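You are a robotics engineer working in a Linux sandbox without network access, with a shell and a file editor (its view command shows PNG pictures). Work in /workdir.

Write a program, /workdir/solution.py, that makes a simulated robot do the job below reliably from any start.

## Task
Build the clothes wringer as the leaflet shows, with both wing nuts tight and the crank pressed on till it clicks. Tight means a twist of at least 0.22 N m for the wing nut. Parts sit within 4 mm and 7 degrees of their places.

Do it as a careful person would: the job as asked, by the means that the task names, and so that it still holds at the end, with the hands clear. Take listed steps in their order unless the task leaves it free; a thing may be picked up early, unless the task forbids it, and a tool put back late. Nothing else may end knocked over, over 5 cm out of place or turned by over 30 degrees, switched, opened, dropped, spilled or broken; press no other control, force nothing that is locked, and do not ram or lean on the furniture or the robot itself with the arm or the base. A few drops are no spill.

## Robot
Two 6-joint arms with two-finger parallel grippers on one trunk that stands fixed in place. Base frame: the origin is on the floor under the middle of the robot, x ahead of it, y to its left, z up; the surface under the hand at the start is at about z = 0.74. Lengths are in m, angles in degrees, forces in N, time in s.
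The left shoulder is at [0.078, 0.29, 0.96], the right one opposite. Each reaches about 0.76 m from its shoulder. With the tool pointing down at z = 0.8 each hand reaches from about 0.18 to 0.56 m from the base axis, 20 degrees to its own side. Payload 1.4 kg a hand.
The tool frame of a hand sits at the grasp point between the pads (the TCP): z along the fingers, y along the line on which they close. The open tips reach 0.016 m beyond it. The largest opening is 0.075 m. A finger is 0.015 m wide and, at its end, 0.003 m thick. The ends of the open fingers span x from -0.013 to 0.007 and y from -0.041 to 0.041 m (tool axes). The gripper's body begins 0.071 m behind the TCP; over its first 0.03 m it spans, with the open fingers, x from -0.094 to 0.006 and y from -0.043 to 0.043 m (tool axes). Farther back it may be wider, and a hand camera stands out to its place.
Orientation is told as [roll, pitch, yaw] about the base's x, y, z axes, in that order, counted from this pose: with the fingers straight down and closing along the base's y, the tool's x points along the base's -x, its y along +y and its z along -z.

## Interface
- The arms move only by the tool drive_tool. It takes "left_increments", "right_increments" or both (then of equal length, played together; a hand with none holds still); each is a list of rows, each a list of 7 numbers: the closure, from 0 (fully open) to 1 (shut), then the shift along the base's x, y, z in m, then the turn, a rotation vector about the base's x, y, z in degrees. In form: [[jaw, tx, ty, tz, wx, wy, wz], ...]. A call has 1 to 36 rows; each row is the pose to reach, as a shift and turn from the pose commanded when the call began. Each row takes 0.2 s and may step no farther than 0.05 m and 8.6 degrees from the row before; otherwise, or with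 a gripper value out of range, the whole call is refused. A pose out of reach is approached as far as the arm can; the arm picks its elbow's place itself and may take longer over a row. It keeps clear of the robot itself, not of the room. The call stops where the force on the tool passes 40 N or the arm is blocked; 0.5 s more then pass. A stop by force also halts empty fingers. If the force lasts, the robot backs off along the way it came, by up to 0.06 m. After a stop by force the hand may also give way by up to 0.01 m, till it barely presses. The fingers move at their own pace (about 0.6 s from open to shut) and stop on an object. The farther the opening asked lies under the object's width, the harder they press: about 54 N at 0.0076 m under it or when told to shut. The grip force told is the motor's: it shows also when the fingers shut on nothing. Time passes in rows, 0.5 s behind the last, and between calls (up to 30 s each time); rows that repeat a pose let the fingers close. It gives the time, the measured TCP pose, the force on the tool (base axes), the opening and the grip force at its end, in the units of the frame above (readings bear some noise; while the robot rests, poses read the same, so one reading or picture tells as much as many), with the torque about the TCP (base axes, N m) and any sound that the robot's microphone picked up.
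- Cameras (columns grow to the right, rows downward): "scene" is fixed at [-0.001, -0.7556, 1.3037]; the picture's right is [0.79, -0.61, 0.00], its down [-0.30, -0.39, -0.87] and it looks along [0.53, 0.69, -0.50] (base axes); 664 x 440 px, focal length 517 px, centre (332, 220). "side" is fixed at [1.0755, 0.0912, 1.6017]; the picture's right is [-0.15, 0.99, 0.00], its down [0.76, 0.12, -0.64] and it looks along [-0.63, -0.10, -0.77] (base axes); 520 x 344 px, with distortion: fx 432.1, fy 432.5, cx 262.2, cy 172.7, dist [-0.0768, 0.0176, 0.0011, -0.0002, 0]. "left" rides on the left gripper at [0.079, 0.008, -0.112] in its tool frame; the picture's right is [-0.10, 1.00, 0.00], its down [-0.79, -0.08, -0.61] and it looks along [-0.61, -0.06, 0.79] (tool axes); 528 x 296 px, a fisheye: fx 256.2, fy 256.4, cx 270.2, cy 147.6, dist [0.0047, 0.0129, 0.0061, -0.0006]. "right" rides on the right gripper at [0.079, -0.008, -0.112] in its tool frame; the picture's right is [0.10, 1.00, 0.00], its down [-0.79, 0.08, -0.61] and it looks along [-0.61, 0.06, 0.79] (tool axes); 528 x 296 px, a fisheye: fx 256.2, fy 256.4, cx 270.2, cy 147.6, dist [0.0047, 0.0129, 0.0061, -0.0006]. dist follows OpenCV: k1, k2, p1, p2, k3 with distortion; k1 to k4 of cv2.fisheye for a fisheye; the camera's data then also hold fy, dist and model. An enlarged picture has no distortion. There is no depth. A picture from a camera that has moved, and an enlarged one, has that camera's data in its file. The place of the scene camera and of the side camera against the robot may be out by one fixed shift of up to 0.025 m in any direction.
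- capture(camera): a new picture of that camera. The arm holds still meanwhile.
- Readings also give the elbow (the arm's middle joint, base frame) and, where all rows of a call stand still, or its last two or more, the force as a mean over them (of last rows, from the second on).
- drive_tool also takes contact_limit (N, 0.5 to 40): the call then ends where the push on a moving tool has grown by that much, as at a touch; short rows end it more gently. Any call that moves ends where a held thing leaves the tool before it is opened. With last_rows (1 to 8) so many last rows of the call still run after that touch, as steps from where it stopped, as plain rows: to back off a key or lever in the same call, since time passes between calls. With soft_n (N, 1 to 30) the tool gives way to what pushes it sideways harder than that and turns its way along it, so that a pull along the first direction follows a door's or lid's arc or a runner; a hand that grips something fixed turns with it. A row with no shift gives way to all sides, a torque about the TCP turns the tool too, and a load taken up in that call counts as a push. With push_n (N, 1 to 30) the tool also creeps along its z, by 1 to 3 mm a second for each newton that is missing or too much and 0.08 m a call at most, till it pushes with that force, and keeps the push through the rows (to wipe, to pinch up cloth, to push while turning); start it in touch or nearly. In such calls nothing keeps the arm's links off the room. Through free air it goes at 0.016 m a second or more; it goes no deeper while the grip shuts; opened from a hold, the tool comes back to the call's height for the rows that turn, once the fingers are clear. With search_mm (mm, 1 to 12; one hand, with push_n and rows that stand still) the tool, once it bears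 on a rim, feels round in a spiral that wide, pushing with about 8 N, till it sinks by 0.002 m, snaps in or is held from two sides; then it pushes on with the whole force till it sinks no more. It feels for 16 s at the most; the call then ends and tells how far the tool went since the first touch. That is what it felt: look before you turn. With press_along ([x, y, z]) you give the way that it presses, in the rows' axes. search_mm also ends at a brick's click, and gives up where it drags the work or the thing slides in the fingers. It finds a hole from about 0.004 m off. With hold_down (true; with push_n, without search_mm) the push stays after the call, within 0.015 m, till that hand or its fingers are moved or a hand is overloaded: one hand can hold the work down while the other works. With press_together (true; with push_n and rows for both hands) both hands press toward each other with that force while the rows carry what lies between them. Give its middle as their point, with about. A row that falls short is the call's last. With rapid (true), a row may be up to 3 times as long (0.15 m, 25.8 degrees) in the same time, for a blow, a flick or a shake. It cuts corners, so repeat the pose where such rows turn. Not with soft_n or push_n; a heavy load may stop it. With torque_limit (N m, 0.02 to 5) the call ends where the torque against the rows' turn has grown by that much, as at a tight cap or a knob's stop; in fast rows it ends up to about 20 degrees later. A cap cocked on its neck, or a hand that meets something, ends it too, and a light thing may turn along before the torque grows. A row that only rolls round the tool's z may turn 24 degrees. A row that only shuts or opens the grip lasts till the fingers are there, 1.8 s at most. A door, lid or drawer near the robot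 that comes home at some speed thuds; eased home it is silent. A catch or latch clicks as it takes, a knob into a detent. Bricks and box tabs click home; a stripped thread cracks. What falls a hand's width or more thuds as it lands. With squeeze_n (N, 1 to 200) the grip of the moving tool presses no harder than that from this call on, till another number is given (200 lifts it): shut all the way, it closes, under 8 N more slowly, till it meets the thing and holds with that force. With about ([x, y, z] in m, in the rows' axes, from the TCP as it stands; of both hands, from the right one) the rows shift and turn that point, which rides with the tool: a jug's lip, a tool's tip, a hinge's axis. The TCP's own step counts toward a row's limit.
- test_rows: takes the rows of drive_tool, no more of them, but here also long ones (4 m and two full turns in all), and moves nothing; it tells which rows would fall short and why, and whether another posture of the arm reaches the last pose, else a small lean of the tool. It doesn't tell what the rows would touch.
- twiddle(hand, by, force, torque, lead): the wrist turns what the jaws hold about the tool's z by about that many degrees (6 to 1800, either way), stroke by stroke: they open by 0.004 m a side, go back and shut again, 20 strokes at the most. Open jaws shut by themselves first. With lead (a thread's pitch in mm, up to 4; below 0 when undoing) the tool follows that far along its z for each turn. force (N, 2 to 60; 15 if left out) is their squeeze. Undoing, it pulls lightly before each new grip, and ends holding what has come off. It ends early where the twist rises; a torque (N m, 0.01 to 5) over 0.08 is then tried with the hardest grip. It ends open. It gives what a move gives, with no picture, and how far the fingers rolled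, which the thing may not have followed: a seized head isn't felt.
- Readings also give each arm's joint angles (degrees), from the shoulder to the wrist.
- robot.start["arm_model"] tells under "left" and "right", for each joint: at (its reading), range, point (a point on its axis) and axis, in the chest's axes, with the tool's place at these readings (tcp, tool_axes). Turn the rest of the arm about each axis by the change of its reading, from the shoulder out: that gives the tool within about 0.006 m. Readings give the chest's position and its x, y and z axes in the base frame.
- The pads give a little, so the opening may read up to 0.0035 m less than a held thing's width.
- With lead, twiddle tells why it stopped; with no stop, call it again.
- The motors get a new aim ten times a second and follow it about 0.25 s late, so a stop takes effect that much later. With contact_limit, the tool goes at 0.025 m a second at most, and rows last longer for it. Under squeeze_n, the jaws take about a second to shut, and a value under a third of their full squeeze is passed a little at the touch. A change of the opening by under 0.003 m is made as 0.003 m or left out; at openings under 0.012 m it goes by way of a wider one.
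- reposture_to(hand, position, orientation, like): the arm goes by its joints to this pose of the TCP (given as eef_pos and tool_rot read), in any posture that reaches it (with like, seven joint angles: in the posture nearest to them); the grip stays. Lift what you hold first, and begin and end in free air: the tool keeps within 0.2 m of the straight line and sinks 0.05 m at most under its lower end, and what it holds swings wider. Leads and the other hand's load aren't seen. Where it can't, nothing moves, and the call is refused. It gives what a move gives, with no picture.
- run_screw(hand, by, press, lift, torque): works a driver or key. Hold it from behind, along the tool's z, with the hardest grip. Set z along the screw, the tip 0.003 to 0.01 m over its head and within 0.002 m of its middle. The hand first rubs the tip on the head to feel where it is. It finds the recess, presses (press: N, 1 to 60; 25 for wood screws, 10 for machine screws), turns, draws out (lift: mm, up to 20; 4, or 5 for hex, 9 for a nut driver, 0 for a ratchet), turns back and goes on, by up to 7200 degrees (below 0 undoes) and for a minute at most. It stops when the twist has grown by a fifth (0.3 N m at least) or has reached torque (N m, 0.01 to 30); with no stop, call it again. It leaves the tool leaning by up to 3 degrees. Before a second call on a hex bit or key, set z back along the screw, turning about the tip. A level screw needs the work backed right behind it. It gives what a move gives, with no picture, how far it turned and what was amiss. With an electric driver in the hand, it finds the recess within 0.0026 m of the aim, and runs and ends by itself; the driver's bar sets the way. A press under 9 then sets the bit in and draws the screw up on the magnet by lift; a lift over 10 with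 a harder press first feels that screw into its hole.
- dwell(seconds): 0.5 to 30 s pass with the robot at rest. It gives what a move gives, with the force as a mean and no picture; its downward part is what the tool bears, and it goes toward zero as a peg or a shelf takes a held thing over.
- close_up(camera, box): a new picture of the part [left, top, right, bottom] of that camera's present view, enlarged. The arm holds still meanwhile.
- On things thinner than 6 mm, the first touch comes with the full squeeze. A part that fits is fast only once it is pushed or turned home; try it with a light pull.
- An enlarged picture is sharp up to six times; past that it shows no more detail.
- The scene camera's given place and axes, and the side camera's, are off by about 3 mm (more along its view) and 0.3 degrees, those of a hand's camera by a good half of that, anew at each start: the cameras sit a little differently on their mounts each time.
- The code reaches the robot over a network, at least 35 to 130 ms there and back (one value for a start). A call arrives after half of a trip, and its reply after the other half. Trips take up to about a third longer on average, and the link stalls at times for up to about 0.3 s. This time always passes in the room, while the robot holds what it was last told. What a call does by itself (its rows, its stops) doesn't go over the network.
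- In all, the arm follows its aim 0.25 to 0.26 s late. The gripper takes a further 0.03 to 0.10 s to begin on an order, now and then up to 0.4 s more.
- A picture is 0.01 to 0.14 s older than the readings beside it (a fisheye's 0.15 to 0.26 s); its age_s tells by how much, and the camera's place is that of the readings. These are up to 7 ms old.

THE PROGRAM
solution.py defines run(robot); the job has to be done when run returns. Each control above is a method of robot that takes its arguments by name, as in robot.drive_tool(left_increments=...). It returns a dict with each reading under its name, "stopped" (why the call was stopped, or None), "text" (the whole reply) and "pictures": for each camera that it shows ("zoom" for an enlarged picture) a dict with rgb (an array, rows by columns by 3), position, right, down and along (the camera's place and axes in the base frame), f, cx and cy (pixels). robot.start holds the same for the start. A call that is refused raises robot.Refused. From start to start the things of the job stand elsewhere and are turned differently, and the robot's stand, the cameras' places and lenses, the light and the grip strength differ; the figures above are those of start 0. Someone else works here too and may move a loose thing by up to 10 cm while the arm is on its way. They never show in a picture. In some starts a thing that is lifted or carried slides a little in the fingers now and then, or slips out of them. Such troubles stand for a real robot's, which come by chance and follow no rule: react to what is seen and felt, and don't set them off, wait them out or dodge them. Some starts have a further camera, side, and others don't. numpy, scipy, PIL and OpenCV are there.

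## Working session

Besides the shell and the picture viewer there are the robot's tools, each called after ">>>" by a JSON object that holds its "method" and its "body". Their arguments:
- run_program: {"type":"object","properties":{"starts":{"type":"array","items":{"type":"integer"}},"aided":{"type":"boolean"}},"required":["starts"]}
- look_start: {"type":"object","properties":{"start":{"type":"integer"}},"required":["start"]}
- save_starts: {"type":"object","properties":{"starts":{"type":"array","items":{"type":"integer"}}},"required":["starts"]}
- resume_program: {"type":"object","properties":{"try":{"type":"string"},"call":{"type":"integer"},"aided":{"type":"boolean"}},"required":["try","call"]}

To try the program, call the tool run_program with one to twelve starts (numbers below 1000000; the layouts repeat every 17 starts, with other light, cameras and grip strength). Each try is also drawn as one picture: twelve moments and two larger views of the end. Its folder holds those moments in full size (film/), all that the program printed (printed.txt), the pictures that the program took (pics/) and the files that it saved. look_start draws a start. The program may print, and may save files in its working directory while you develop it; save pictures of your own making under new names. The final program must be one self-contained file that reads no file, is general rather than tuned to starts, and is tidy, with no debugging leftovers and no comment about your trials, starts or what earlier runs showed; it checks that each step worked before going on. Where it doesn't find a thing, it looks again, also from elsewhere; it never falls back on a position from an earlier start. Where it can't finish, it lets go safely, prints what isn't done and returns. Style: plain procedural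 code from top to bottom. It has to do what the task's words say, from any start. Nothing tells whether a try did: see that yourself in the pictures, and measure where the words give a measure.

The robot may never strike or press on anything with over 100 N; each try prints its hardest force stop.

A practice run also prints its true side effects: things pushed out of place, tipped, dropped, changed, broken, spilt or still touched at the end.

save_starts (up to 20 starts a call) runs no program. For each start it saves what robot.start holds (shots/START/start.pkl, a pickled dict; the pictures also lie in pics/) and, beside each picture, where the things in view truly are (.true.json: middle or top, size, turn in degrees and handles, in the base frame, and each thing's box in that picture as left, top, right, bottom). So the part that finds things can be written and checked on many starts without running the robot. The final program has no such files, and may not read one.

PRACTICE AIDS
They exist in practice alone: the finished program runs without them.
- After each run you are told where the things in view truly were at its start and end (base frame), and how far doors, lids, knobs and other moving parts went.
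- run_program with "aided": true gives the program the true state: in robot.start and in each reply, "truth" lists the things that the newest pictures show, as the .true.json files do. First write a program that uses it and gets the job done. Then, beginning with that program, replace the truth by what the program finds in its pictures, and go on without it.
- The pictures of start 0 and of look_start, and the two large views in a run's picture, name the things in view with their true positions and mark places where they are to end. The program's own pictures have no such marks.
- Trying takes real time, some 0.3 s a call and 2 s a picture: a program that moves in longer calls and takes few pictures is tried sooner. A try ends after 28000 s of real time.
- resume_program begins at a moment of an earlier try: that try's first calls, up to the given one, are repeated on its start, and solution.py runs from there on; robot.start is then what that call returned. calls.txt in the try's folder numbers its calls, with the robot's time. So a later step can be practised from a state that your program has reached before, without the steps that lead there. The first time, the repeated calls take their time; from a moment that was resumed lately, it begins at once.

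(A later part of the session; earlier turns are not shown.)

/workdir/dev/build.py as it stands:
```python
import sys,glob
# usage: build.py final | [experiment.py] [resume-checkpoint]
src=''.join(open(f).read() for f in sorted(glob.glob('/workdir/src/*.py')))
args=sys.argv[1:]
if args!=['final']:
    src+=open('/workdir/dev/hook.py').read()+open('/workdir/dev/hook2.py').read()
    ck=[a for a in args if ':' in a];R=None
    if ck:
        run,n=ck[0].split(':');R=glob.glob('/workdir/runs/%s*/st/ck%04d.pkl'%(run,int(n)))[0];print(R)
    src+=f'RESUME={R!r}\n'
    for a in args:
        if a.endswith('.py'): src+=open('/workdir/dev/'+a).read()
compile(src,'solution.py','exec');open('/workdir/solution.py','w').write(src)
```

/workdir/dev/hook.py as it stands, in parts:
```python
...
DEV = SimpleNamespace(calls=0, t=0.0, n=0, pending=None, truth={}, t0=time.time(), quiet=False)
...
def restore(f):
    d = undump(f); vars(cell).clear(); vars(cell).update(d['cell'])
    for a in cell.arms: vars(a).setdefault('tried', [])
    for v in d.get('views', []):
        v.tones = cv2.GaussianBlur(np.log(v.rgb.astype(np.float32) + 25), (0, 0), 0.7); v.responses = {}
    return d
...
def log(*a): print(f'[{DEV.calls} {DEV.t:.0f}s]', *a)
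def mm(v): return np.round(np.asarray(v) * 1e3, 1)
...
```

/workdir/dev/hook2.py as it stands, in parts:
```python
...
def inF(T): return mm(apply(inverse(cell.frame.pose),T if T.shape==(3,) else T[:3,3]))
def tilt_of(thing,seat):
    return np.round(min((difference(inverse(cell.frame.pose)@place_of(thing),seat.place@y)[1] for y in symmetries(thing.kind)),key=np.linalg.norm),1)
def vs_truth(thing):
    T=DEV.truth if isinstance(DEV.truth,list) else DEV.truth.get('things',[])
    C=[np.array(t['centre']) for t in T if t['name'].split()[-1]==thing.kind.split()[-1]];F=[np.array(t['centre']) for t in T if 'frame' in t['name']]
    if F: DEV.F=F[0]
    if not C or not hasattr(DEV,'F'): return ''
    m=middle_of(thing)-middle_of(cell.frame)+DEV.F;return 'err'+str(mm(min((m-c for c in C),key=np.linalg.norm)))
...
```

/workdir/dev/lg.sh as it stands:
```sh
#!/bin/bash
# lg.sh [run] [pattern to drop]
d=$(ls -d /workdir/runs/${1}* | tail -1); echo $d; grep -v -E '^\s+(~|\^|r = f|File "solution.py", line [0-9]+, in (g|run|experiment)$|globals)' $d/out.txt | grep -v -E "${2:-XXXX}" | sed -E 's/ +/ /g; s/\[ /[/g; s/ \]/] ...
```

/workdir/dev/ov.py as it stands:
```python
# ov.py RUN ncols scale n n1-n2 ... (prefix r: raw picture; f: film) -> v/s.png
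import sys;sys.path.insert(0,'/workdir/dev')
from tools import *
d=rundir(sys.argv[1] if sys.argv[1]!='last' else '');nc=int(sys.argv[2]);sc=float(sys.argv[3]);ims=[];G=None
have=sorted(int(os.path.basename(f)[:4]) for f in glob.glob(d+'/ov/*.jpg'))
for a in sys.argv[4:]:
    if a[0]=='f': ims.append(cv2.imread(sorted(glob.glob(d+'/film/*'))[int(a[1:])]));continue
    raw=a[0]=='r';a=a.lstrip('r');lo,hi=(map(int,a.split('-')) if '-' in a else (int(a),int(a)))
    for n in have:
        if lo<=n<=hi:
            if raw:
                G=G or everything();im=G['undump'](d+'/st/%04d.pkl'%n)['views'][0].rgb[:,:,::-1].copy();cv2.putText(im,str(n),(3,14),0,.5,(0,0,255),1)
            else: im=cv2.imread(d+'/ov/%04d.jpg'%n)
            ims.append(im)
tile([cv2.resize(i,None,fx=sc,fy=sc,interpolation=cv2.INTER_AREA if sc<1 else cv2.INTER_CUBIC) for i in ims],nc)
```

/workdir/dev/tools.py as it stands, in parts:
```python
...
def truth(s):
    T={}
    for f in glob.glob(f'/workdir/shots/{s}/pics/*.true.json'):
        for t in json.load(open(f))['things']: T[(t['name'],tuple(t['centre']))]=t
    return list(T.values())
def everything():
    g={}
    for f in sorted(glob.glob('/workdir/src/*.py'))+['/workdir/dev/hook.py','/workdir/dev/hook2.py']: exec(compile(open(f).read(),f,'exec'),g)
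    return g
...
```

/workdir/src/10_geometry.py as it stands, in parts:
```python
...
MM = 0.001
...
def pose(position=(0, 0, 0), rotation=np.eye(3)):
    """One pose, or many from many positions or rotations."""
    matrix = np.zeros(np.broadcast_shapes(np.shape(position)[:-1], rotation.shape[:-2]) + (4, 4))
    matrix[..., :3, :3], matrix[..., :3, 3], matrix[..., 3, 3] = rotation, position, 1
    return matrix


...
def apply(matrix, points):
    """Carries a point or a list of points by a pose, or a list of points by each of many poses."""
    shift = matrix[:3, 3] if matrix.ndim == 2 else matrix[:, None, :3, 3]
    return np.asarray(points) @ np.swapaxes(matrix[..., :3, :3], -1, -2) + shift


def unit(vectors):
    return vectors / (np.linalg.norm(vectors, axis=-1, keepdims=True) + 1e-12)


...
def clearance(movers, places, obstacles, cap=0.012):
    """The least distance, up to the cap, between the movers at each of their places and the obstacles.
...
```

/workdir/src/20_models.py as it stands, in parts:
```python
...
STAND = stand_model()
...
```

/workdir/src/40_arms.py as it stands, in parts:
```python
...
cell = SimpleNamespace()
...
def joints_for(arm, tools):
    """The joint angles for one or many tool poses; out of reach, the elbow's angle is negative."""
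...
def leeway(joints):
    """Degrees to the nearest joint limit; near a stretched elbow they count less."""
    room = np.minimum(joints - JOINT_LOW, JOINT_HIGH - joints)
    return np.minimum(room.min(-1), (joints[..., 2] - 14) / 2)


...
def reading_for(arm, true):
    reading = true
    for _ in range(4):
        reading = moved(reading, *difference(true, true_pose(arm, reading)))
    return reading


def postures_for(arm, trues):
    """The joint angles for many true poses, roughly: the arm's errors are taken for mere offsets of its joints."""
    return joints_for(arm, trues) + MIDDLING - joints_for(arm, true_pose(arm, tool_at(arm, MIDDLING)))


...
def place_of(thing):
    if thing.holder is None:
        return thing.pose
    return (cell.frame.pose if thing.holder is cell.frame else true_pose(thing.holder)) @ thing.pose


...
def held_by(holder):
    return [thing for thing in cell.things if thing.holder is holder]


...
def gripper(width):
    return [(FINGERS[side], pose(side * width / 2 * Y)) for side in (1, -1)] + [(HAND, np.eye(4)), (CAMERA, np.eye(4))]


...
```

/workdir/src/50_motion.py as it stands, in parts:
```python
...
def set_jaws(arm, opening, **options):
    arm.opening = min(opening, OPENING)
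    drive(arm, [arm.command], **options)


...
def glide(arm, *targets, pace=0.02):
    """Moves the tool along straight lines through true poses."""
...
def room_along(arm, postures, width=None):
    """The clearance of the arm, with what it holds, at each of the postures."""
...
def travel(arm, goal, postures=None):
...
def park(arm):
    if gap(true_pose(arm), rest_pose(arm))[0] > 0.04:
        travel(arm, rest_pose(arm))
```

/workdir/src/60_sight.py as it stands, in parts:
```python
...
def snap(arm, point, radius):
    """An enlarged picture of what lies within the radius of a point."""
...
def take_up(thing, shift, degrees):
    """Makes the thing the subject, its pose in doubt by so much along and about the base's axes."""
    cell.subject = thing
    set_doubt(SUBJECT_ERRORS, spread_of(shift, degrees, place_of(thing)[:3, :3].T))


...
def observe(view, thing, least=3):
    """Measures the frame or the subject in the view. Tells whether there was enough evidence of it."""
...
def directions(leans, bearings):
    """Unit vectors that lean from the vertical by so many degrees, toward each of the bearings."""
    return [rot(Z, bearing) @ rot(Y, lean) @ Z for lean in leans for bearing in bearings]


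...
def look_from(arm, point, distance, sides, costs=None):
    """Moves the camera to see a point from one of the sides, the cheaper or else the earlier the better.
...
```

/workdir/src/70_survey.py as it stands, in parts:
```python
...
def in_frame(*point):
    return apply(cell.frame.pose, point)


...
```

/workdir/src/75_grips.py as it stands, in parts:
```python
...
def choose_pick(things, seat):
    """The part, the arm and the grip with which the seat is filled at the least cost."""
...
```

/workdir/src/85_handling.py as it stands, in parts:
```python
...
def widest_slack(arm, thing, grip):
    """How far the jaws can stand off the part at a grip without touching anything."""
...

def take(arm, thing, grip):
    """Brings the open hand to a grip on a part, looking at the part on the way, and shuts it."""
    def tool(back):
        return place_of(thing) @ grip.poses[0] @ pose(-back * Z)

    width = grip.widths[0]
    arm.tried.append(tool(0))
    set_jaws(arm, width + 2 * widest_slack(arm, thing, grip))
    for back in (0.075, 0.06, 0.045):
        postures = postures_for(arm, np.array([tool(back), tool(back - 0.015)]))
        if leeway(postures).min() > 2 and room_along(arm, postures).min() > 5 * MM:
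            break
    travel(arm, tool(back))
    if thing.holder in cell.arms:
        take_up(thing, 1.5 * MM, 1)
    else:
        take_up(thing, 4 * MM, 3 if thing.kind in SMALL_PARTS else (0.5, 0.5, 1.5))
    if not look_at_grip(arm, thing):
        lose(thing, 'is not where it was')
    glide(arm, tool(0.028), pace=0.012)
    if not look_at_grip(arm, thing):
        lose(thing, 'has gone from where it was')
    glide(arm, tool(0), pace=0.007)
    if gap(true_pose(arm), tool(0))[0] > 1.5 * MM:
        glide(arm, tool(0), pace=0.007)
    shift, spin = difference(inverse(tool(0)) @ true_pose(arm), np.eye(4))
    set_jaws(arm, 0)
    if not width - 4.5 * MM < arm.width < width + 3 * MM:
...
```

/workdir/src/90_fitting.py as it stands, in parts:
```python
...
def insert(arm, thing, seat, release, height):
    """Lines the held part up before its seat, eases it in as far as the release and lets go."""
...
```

```bash
cd /workdir; cat dev/hook2.py dev/tools.py; dev/lg.sh 019 " fit " | tail -60; ls start0 start0/pics
```

```text
def say(T):
    z=T[:3,2];return f'tilt{np.degrees(np.arccos(-z[2])):.0f} yaw{np.degrees(np.arctan2(z[1],z[0])):.0f}'
def inF(T): return mm(apply(inverse(cell.frame.pose),T if T.shape==(3,) else T[:3,3]))
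def tilt_of(thing,seat):
    return np.round(min((difference(inverse(cell.frame.pose)@place_of(thing),seat.place@y)[1] for y in symmetries(thing.kind)),key=np.linalg.norm),1)
def vs_truth(thing):
    T=DEV.truth if isinstance(DEV.truth,list) else DEV.truth.get('things',[])
    C=[np.array(t['centre']) for t in T if t['name'].split()[-1]==thing.kind.split()[-1]];F=[np.array(t['centre']) for t in T if 'frame' in t['name']]
    if F: DEV.F=F[0]
    if not C or not hasattr(DEV,'F'): return ''
    m=middle_of(thing)-middle_of(cell.frame)+DEV.F;return 'err'+str(mm(min((m-c for c in C),key=np.linalg.norm)))
def more_hooks():
    _wrap('take',lambda arm,thing,grip:log('TAKE',arm.name[0],thing.kind,inF(middle_of(thing)),f'w{grip.widths[0]*1e3:.0f}',say(place_of(thing)@grip.poses[0]),mm(apply(grip.poses[0],PAD_SPOT))),
          lambda r,arm,thing,grip:log(' took',f'{arm.width*1e3:.1f}',vs_truth(thing),rel(inverse(thing.pose),grip.poses[0])))
    _wrap('set_down',lambda arm,thing,place:log('SETDOWN',inF(place),say(place@inverse(thing.pose))))
    _wrap('pass_on',lambda arm,thing,place,grip:log('PASS',mm(place[:3,3]),difference(place,np.eye(4))[1],say(place@inverse(thing.pose))))
    _wrap('insert',lambda arm,thing,seat,release,height:log('INSERT',arm.name[0],thing.kind,mm(seat.place[:3,3]),f'h{height*1e3:.0f}',say(cell.frame.pose@release@inverse(thing.pose))),
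          lambda r,arm,thing,seat,*a:log(' ended at',mm(thing.pose[:3,3]),difference(thing.pose,np.eye(4))[1]))
    _wrap('measure',None,lambda r,cams,thing,seat,level,*a:cams and log(' M',''.join(c.name[0] for c in cams),'' if r else 'UNSEEN',f'L{level*1e3:.0f}',inF(place_of(thing)),tilt_of(thing,seat),'v',np.round([vagueness(seat,doubt_against_frame(thing,p)) for p in site_points(seat,level)],1),vs_truth(thing),'F',np.round(thing.holder.force) if thing.holder in cell.arms else ''))
    _wrap('survey',None,lambda r:(log('survey lacks',[k for k in SMALL_PARTS+LARGE_PARTS+('parts board',) if lacking(k)]),checkpoint('survey')))
    _wrap('fill',None,lambda r,seat:checkpoint(seat.kind))
import sys,os,json,glob,pickle,time
def load(*names):
    g={}
    for n in names: exec(compile(open(glob.glob(f'/workdir/src/{n}*.py')[0]).read(),n,'exec'),g)
    return g
import numpy as np,cv2
def pic(run,n):
    f=glob.glob('/workdir/runs/%03d_*/pics/%03d_*.png'%(run,n))[0]
    d=json.load(open(f[:-3]+'json'));d['rgb']=cv2.imread(f)[:,:,::-1].copy();return d
def overlay(G,view,bodies,scale=1.5,screens=(),cols=((0,255,255),(255,0,255),(0,0,255),(255,255,0)),text=''):
    im=cv2.resize(view.rgb[:,:,::-1],None,fx=scale,fy=scale,interpolation=cv2.INTER_CUBIC)
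    for k,(m,p) in enumerate(bodies):
        i=G['visible_edges'](view,m,p,list(screens)+[b for j,b in enumerate(bodies) if j!=k],most=3000)
        px=(G['project'](view,G['apply'](p,m.points[i]))+.5)*scale-.5
        for u,v in px: cv2.circle(im,(int(u*16),int(v*16)),12,cols[k%len(cols)],-1,cv2.LINE_AA,4)
    cv2.putText(im,text,(3,14),0,.5,(0,255,0),1)
    return im
def tile(ims,n,out='/workdir/v/s.png'):
    H=max(i.shape[0] for i in ims);W=max(i.shape[1] for i in ims)
    ims=[cv2.copyMakeBorder(i,0,H-i.shape[0],0,W-i.shape[1],0) for i in ims]
    while len(ims)%n: ims.append(np.zeros_like(ims[0]))
    cv2.imwrite(out,np.vstack([np.hstack(ims[i:i+n]) for i in range(0,len(ims),n)]))
def truth(s):
    T={}
    for f in glob.glob(f'/workdir/shots/{s}/pics/*.true.json'):
        for t in json.load(open(f))['things']: T[(t['name'],tuple(t['centre']))]=t
    return list(T.values())
def everything():
    g={}
    for f in sorted(glob.glob('/workdir/src/*.py'))+['/workdir/dev/hook.py','/workdir/dev/hook2.py']: exec(compile(open(f).read(),f,'exec'),g)
    return g
def rundir(r): return sorted(glob.glob('/workdir/runs/%s*'%r))[-1]
/workdir/runs/019_start0
[40 98s] TAKE r drip pan [-1. -237. 18.7] w1 tilt20 yaw2 [49.6 60. 16.]
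[48 109s] took 2.5 err[0. 0.6 -0.6] [0. -1.4 -0.1] [-0.2 0. 0.]
[50 111s] INSERT r drip pan [0. 0. 10.] h1 tilt20 yaw90
[54 121s] M r L22 [-1. -2.2 29.2] [-0.2 1.6 -0.] v [0.6 0.4] err[1.3 0.9 -1.7] F [-4. -1. -1.]
[56 127s] M l L22 [-1. -1.9 27.8] [-0.5 0.7 0.] v [0.4 0.3] err[0.2 1.2 -4.1] F [-4. -1. -1.]
[58 127s] M l L22 [-1.9 -4.1 30.6] [-0.4 -1.3 -0.4] v [2.5 2.5] err[-1.1 -1. -1.4] F [-4. -1. -1.]
[59 131s] settle r [-0.8 -2.2 -0.7] [-0.2 0.4 0.]
[62 131s] M lr L8 [1.4 -1.5 11.4] [-2.5 0.5 -0.9] v [0.5 0.5] err[1.5 -0. -5.5] F [-1. 0. -0.]
[63 134s] settle r [-2.6 -1.4 -5.] [-0.4 0.4 -0.4]
[66 134s] M lr L8 [-2.2 -1.8 11.2] [-1.1 0.6 -0.7] v [0.3 0.2] err[1.9 0.4 -6.7] F [-0. 0. -1.]
[67 138s] settle r [1.9 -0.9 2.8] [-0.2 -0.2 -0.1]
[70 138s] M lr L8 [2. -1.6 20.9] [-0.1 -0.4 -0.1] v [0.2 0.2] err[1.9 -0.6 -7.] F [-0. 0. -1.]
[71 142s] settle r [-1.1 -0.4 -1.1] [-0.2 0.2 -0.2]
[75 142s] M lr L8 [-1.2 -0.4 16.4] [-0.2 0.1 -0.2] v [0.2 0.2] err[1.8 -0.3 -6.5] F [1. 0. -1.]
[78 145s] M lr L1 [-0.7 0.3 12.4] [-0.1 -0.1 -0.1] v [0.3 0.2] err[1.3 0.3 -6.5] F [0. 1. 0.]
[83 150s] M lr L0 [-4.5 3.9 15.6] [0.6 0.3 0.6] v [0.7 0.7] err[-1.5 1.8 -1.3] F 
[83 150s] ended at [-4.5 3.9 15.6] [-0.47 0.86 -179.42]
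[83 150s] == CK drip pan wall 82 cpu 13
[85 160s] TAKE l bottom bearing [-128.6 2.9 14.4] w27 tilt32 yaw-84 [11. 0. 18.]
[93 169s] took 26.4 err[-0.5 -0.3 -2.] [-0.8 -0. -0.8] [0. -0.1 0.]
[95 171s] INSERT l bottom bearing [0. 126. 67.] h60 tilt31 yaw0
[98 177s] M l L135 [-2.7 124.3 204.7] [-0.4 -0.4 -0.6] v [0.7] err[-1.7 1.4 0.8] F [-1. 0. -0.]
[100 184s] M r L135 [-2.3 124.7 204.] [-0.4 -0.4 -0.5] v [0.7] err[-2.5 0.8 0.1] F [-1. -1. -0.]
[101 184s] M r L135 [-2.2 124.7 204.] [-0.5 -0.2 -0.6] v [0.6] err[-2.3 0.7 0.1] F [-1. -1. -0.]
[102 187s] settle l [0.5 0.5 -2.] [0.2 0.3 -0.1]
[104 187s] M rl L121 [0.5 126.3 185.4] [0.1 0.4 -0.2] v [0.5] err[-1.6 1.3 0.5] F [4. -2. 0.]
[107 190s] M rl L107 [-0.2 126.5 177.1] [-0. 0.2 -0.1] v [0.4] err[-2.3 0.5 0.2] F [4. -1. 1.]
[112 196s] M rl L0 [-0.4 126.3 69.7] [-0.3 0.6 -0.7] v [0.6] err[-1.4 0.3 -0.2] F 
[112 196s] ended at [-0.4 126.3 69.7] [0.91 0.42 179.29]
[112 196s] == CK bottom bearing wall 136 cpu 21
[113 202s] TAKE r bottom bearing [-225.1 30.2 17.] w27 tilt40 yaw13 [11. 0. 18.]
Traceback (most recent call last):
RuntimeError: the right arm fell short of its goal
[116 209s] END wall 145 cpu 22
start0:
pics

start0/pics:
000_left.json
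000_left.png
000_right.json
000_right.png
000_scene.json
000_scene.png
000_side.json
000_side.png
```

View /workdir/start0/pics/000_scene.png

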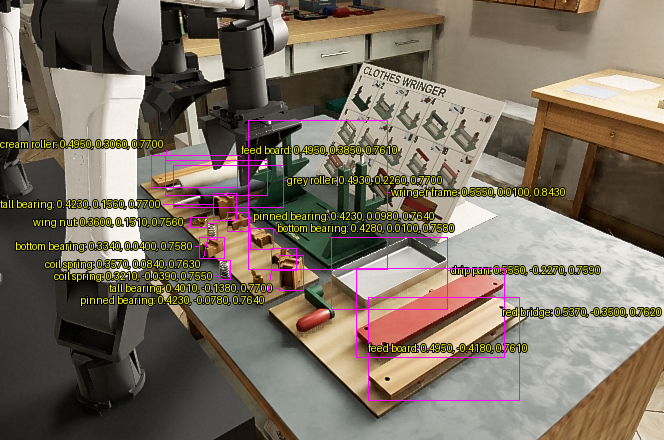

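```bash
cd /workdir; tail -8 runs/019_start0/calls.txt | cut -c1-600; ls runs/019_start0 runs/019_start0/film; python3 - <<'E'
import sys;sys.path.insert(0,'/workdir/dev')
from tools import *
g=everything();globals().update(g)
restore('/workdir/runs/019_start0/st/ck0112.pkl');cell.seats=cell.seats
seat=cell.seats[2]
thing,arm,grip=choose_pick([t for t in held_by(None) if t.kind==seat.kind],seat)
T=place_of(thing)@grip.poses[0]
for back in (.075,.06,.045,0):
    t=T@pose(-back*Z);print(back,mm(t[:3,3]),joints_for(arm,reading_for(arm,t)),mm(apply(t,arm.mount[:3,3])),room_along(arm,postures_for(arm,t[None])), clearance(gripper(.04),t[None],[(STAND,np.eye(4))],.05))
E
```

```text
109 194.6 s drive_tool
110 196.3 s drive_tool
111 196.4 s close_up
112 196.9 s close_up
113 202.5 s drive_tool
114 203.5 s drive_tool
115 207.6 s drive_tool
116 208.6 s drive_tool
runs/019_start0:
calls.txt
film
film.png
out.txt
ov
pics
printed.txt
solution.py
st

runs/019_start0/film:
00_94s.png
01_99s.png
02_111s.png
03_120s.png
04_127s.png
05_142s.png
06_150s.png
07_167s.png
08_177s.png
09_187s.png
10_208s.png
11_209s.png
0.075 [290.7  32.5 828.1] [ 62.05  20.92 107.44  23.48 -27.07  43.97] [160.4  -5.9 863.7] [-0.01] [-0.01]
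0.06 [300.   34.7 816.5] [ 60.88  23.58 106.85  20.82 -26.51  42.81] [169.7  -3.7 852.1] [-0.01] [-0.02]
0.045 [309.3  36.9 805. ] [ 59.75  26.31 106.06  18.34 -25.95  41.7 ] [178.9  -1.5 840.5] [-0.01] [-0.01]
0 [337.1  43.5 770.2] [ 56.59  34.75 102.51  12.01 -24.35  38.66] [206.8   5.1 805.8] [-0.] [0.01]
```

```bash
cd /workdir; python3 dev/ov.py 019 2 1 f11 f10 f9 f8
```

```text
(no output)
```

View /workdir/v/s.png

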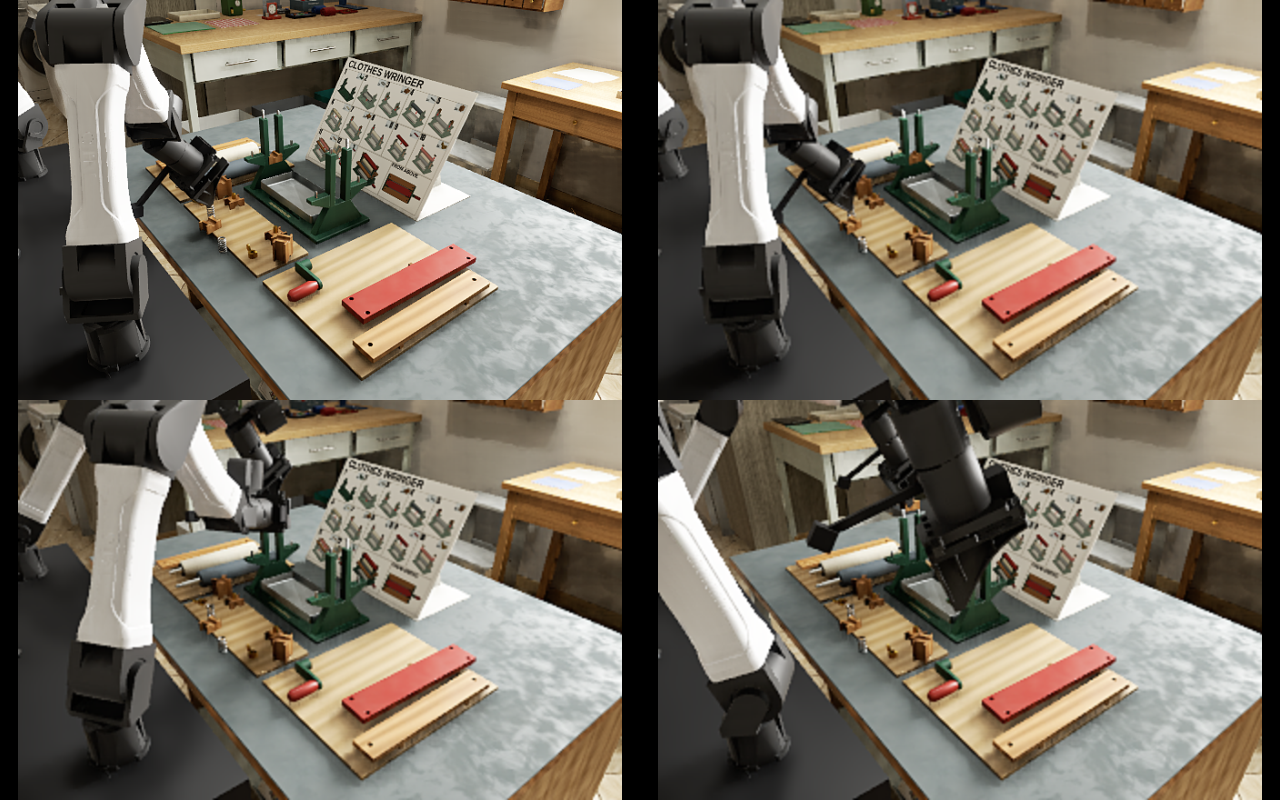

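```bash
cd /workdir; python3 dev/ov.py 019 3 0.9 r82-83 82-83 r61-62; python3 - <<'E'
import sys;sys.path.insert(0,'/workdir/dev')
from tools import *
for t in truth(0):
    if 'pan' in t['name'] or 'frame' in t['name']: print(t)
E
ls runs/019_start0/ov
```

```text
{'name': 'wringer frame', 'centre': [0.555, 0.01, 0.843], 'size': [0.3, 0.15, 0.206], 'yaw': -90.0, 'tilt': 0, 'foot_top_z': [0.74, 0.946], 'box': [109, 134, 290, 286]}
{'name': 'drip pan', 'centre': [0.555, -0.227, 0.759], 'size': [0.2, 0.1, 0.022], 'yaw': 0.0, 'tilt': 0, 'foot_top_z': [0.748, 0.77], 'box': [71, 150, 134, 219]}
0043.jpg
0045.jpg
0050.jpg
0053.jpg
0054.jpg
0056.jpg
0057.jpg
0058.jpg
0060.jpg
0061.jpg
0062.jpg
0064.jpg
0065.jpg
0066.jpg
0068.jpg
0069.jpg
0070.jpg
0072.jpg
0073.jpg
0074.jpg
0075.jpg
0077.jpg
0078.jpg
0082.jpg
0083.jpg
0088.jpg
0090.jpg
0095.jpg
0097.jpg
0098.jpg
0100.jpg
0101.jpg
0103.jpg
0104.jpg
0106.jpg
0107.jpg
0111.jpg
0112.jpg
```

View /workdir/v/s.png

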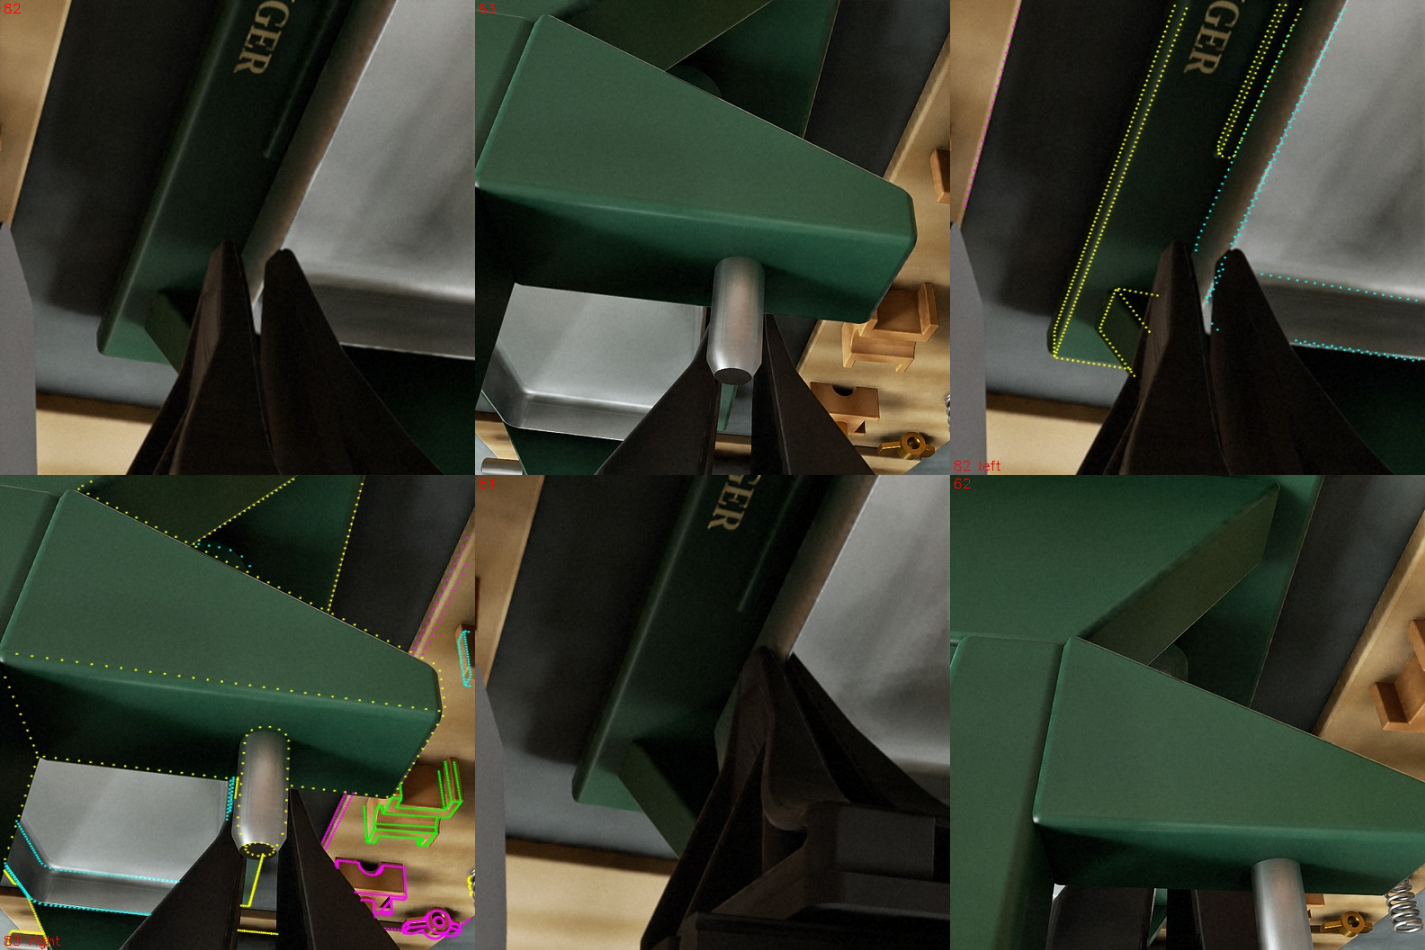

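```bash
cd /workdir; python3 dev/ov.py 019 3 1 r100 100 r111 111 r56 56
```

```text
(no output)
```

View /workdir/v/s.png

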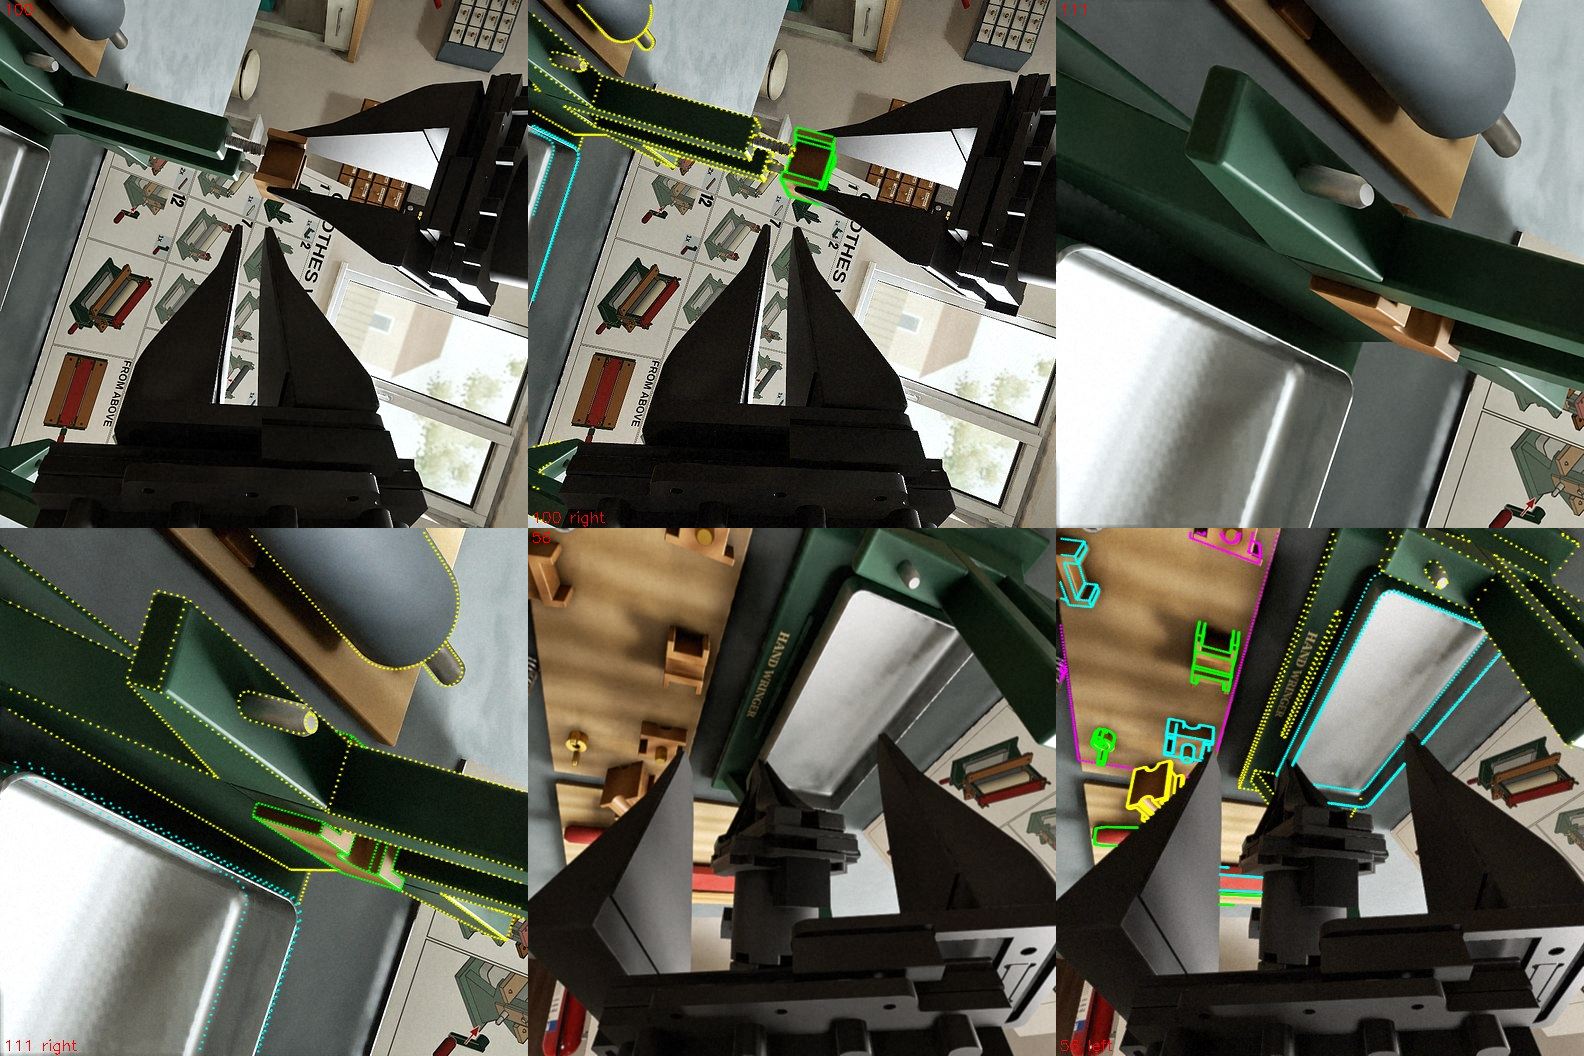

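```bash
cd /workdir; python3 - <<'E'
import re
p='src/85_handling.py';s=open(p).read()
old=s[s.index("def take(arm, thing, grip):"):s.index("    if thing.holder in cell.arms:\n        take_up")]
new='''def way_in(arm, tool):
    """The shift, in tool axes, from which the open hand best comes to a pose: in its fingers' plane, with most room."""
    up = unit(tool[2, :3] * (1, 0, 1))
    shifts = [length * way for length in (0.07, 0.05) for way in (-Z, unit(up - Z), up)]
    merits = []
    for shift in shifts:
        postures = postures_for(arm, tool @ pose(np.outer((1, 0.75, 0.5, 0.25), shift)))
        room = np.minimum(room_along(arm, postures), (0.01, 0.007, 0.004, 0.003))
        merits.append(room.sum() + MM * min(leeway(postures).min() - 2, 0) - 0.3 * MM * len(merits))
    return shifts[np.argmax(merits)]


def take(arm, thing, grip):
    """Brings the open hand to a grip on a part, looking at the part on the way, and shuts it."""
    def tool(share):
        return place_of(thing) @ grip.poses[0] @ pose(share * back)

    width, back = grip.widths[0], -Z
    arm.tried.append(tool(0))
    set_jaws(arm, width + 2 * widest_slack(arm, thing, grip))
    back = way_in(arm, tool(0))
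    travel(arm, tool(1))
'''
s=s.replace(old,new).replace("glide(arm, tool(0.028), pace=0.012)","glide(arm, tool(0.028 / np.linalg.norm(back)), pace=0.012)")
open(p,'w').write(s)
E
cat > dev/x5.py <<'E'
def experiment(robot):
    arm=cell.arms[1];park(arm);park(cell.arms[0])
    pan=cell.seats[0].part
    for pt,d,leans,bs,r in ((in_frame(-.05,0,.02),.25,(70,65,60),(180,190,200),.15),(in_frame(-.05,.07,.02),.2,(70,65,60,55),(200,210,220),.06),(in_frame(0,.126,.07),.2,(70,65,60,55),(250,240,230),.04),(in_frame(0,0,.02),.3,(15,25,35),(180,200,220),.15)):
        if look_from(arm,pt,d,directions(leans,bs)):
            v=snap(arm,pt,r);observe(v,cell.frame);take_up(pan,3*MM,2);observe(v,pan);log(inF(place_of(pan)),tilt_of(pan,cell.seats[0]),vs_truth(pan))
    T=DEV.truth if isinstance(DEV.truth,list) else DEV.truth.get('things',[])
    for t in T: log(t)
E
python3 dev/build.py x5.py 019:112
```

```text
/workdir/runs/019_start0/st/ck0112.pkl
```

>>> {"method": "resume_program", "body": {"try": "019_start0", "call": 112, "aided": true}}

```text
start 0: the program ran to its end; ended at 220 s after 9 calls; force stops 0; side effects: none; picture: runs/020_start0/film.png
truly, at the start (base frame, m): wringer frame middle [0.555, 0.01, 0.843], turned -90.0 degrees; drip pan middle [0.555, -0.227, 0.759], turned 0.0 degrees; bottom bearing middle [0.428, 0.01, 0.758], turned 2.0 degrees; tall bearing middle [0.423, 0.156, 0.77], turned -90.0 degrees; pinned bearing middle [0.423, 0.098, 0.764], turned -90.0 degrees; coil spring middle [0.357, 0.084, 0.763], turned -55.0 degrees; feed board middle [0.495, 0.385, 0.761], turned 0.0 degrees; bottom bearing middle [0.334, 0.04, 0.758], turned -77.0 degrees; tall bearing middle [0.401, -0.138, 0.77], turned -56.0 degrees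; pinned bearing middle [0.423, -0.078, 0.764], turned -90.0 degrees; coil spring middle [0.321, -0.039, 0.755], turned 87.0 degrees; feed board middle [0.495, -0.418, 0.761], turned 0.0 degrees; grey roller middle [0.493, 0.226, 0.77], turned -90.0 degrees; cream roller middle [0.495, 0.306, 0.77], turned -90.0 degrees; red bridge middle [0.537, -0.35, 0.762], turned -1.0 degrees; wing nut middle [0.36, 0.151, 0.756], turned -177.0 degrees
truly, at the end (base frame, m): wringer frame middle [0.555, 0.01, 0.843], turned -90.0 degrees; drip pan middle [0.552, 0.012, 0.768], turned 91.0 degrees; bottom bearing middle [0.555, 0.136, 0.82], turned 90.0 degrees; tall bearing middle [0.423, 0.156, 0.77], turned -90.0 degrees; pinned bearing middle [0.423, 0.098, 0.764], turned -90.0 degrees; coil spring middle [0.357, 0.084, 0.763], turned -55.0 degrees; feed board middle [0.495, 0.385, 0.761], turned 0.0 degrees; bottom bearing middle [0.334, 0.04, 0.758], turned -77.0 degrees; tall bearing middle [0.401, -0.138, 0.77], turned -55.0 degrees; pinned bearing middle [0.423, -0.078, 0.764], turned -90.0 degrees; coil spring middle [0.321, -0.039, 0.755], turned 87.0 degrees; feed board middle [0.495, -0.418, 0.761], turned 0.0 degrees; grey roller middle [0.493, 0.226, 0.77], turned -90.0 degrees; cream roller middle [0.495, 0.306, 0.77], turned -90.0 degrees; red bridge middle [0.537, -0.35, 0.762], turned -1.0 degrees; wing nut middle [0.363, 0.151, 0.755], turned -177.0 degrees
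```

```bash
cd /workdir; dev/lg.sh | cut -c1-260; python3 dev/ov.py last 4 0.75 r0-999 0-999
```

```text
/workdir/runs/020_start0
[116 211s] fit r frame 0.76 n101 x1 e34 [-1.2 1.1 0.7] [-0.1 0. -0.]
[116 211s] fit r drip pan 0.76 n235 x3 e80 [-2.4 -1.1 -0.8] [0.6 2.4 1.5]
[116 211s] [-7.2 3.2 14.7] [1.1 2.6 1.7] err[-3.7 1. -2.2]
[118 214s] fit r frame 0.74 n307 x6 e97 [0.4 0.9 2.1] [0.2 -0.9 -0.3]
[118 214s] fit r drip pan 0.84 n235 x9 e95 [-7.9 -5.3 1.5] [0.2 0.6 -0.4]
[118 214s] [-14.1 -1.2 15.3] [1.3 3.3 1.5] err[-10.5 -3.6 -1.6]
[121 220s] fit r frame 0.67 n173 x2 e43 [0.4 -2.6 1.] [-0.2 0.1 -0.2]
[121 220s] fit r drip pan 0.76 n343 x11 e113 [9.3 3.4 1.9] [0.8 0.8 -0.]
[121 220s] [-5.1 2.2 17.3] [2.2 4.1 1.5] err[-1.3 -0.2 0.3]
[121 220s] {'name': 'wringer frame', 'centre': [0.555, 0.01, 0.843], 'size': [0.3, 0.15, 0.206], 'yaw': -90.0, 'tilt': 0, 'foot_top_z': [0.74, 0.946]}
[121 220s] {'name': 'drip pan', 'centre': [0.552, 0.012, 0.768], 'size': [0.2, 0.1, 0.022], 'yaw': 91.0, 'tilt': 3, 'foot_top_z': [0.753, 0.783]}
[121 220s] {'name': 'bottom bearing', 'centre': [0.555, 0.136, 0.82], 'size': [0.027, 0.038, 0.02], 'yaw': 90.0, 'tilt': 0, 'foot_top_z': [0.81, 0.83]}
[121 220s] {'name': 'tall bearing', 'centre': [0.423, 0.156, 0.77], 'size': [0.027, 0.038, 0.045], 'yaw': -90.0, 'tilt': 0, 'foot_top_z': [0.748, 0.793]}
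[121 220s] {'name': 'pinned bearing', 'centre': [0.423, 0.098, 0.764], 'size': [0.027, 0.038, 0.032], 'yaw': -90.0, 'tilt': 0, 'foot_top_z': [0.748, 0.78]}
[121 220s] {'name': 'coil spring', 'centre': [0.357, 0.084, 0.763], 'size': [0.017, 0.017, 0.031], 'yaw': -55.0, 'tilt': 0, 'foot_top_z': [0.748, 0.779]}
[121 220s] {'name': 'feed board', 'centre': [0.495, 0.385, 0.761], 'size': [0.28, 0.046, 0.01], 'yaw': 0.0, 'tilt': 0, 'foot_top_z': [0.756, 0.766]}
[121 220s] {'name': 'bottom bearing', 'centre': [0.334, 0.04, 0.758], 'size': [0.027, 0.038, 0.02], 'yaw': -77.0, 'tilt': 0, 'foot_top_z': [0.748, 0.768]}
[121 220s] {'name': 'tall bearing', 'centre': [0.401, -0.138, 0.77], 'size': [0.027, 0.038, 0.045], 'yaw': -55.0, 'tilt': 0, 'foot_top_z': [0.748, 0.793]}
[121 220s] {'name': 'pinned bearing', 'centre': [0.423, -0.078, 0.764], 'size': [0.027, 0.038, 0.032], 'yaw': -90.0, 'tilt': 0, 'foot_top_z': [0.748, 0.78]}
[121 220s] {'name': 'coil spring', 'centre': [0.321, -0.039, 0.755], 'size': [0.017, 0.017, 0.031], 'yaw': 87.0, 'tilt': 0, 'foot_top_z': [0.74, 0.771]}
[121 220s] {'name': 'feed board', 'centre': [0.495, -0.418, 0.761], 'size': [0.28, 0.046, 0.01], 'yaw': 0.0, 'tilt': 0, 'foot_top_z': [0.756, 0.766]}
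[121 220s] {'name': 'grey roller', 'centre': [0.493, 0.226, 0.77], 'size': [0.044, 0.044, 0.312], 'yaw': -90.0, 'tilt': 90, 'foot_top_z': [0.747, 0.793]}
[121 220s] {'name': 'cream roller', 'centre': [0.495, 0.306, 0.77], 'size': [0.044, 0.044, 0.284], 'yaw': -90.0, 'tilt': 90, 'foot_top_z': [0.747, 0.793]}
[121 220s] {'name': 'red bridge', 'centre': [0.537, -0.35, 0.762], 'size': [0.28, 0.056, 0.012], 'yaw': -1.0, 'tilt': 0, 'foot_top_z': [0.756, 0.768]}
[121 220s] {'name': 'wing nut', 'centre': [0.363, 0.151, 0.755], 'size': [0.036, 0.016, 0.021], 'yaw': -177.0, 'tilt': 90, 'foot_top_z': [0.742, 0.768]}
[121 220s] END wall 116 cpu 4
```

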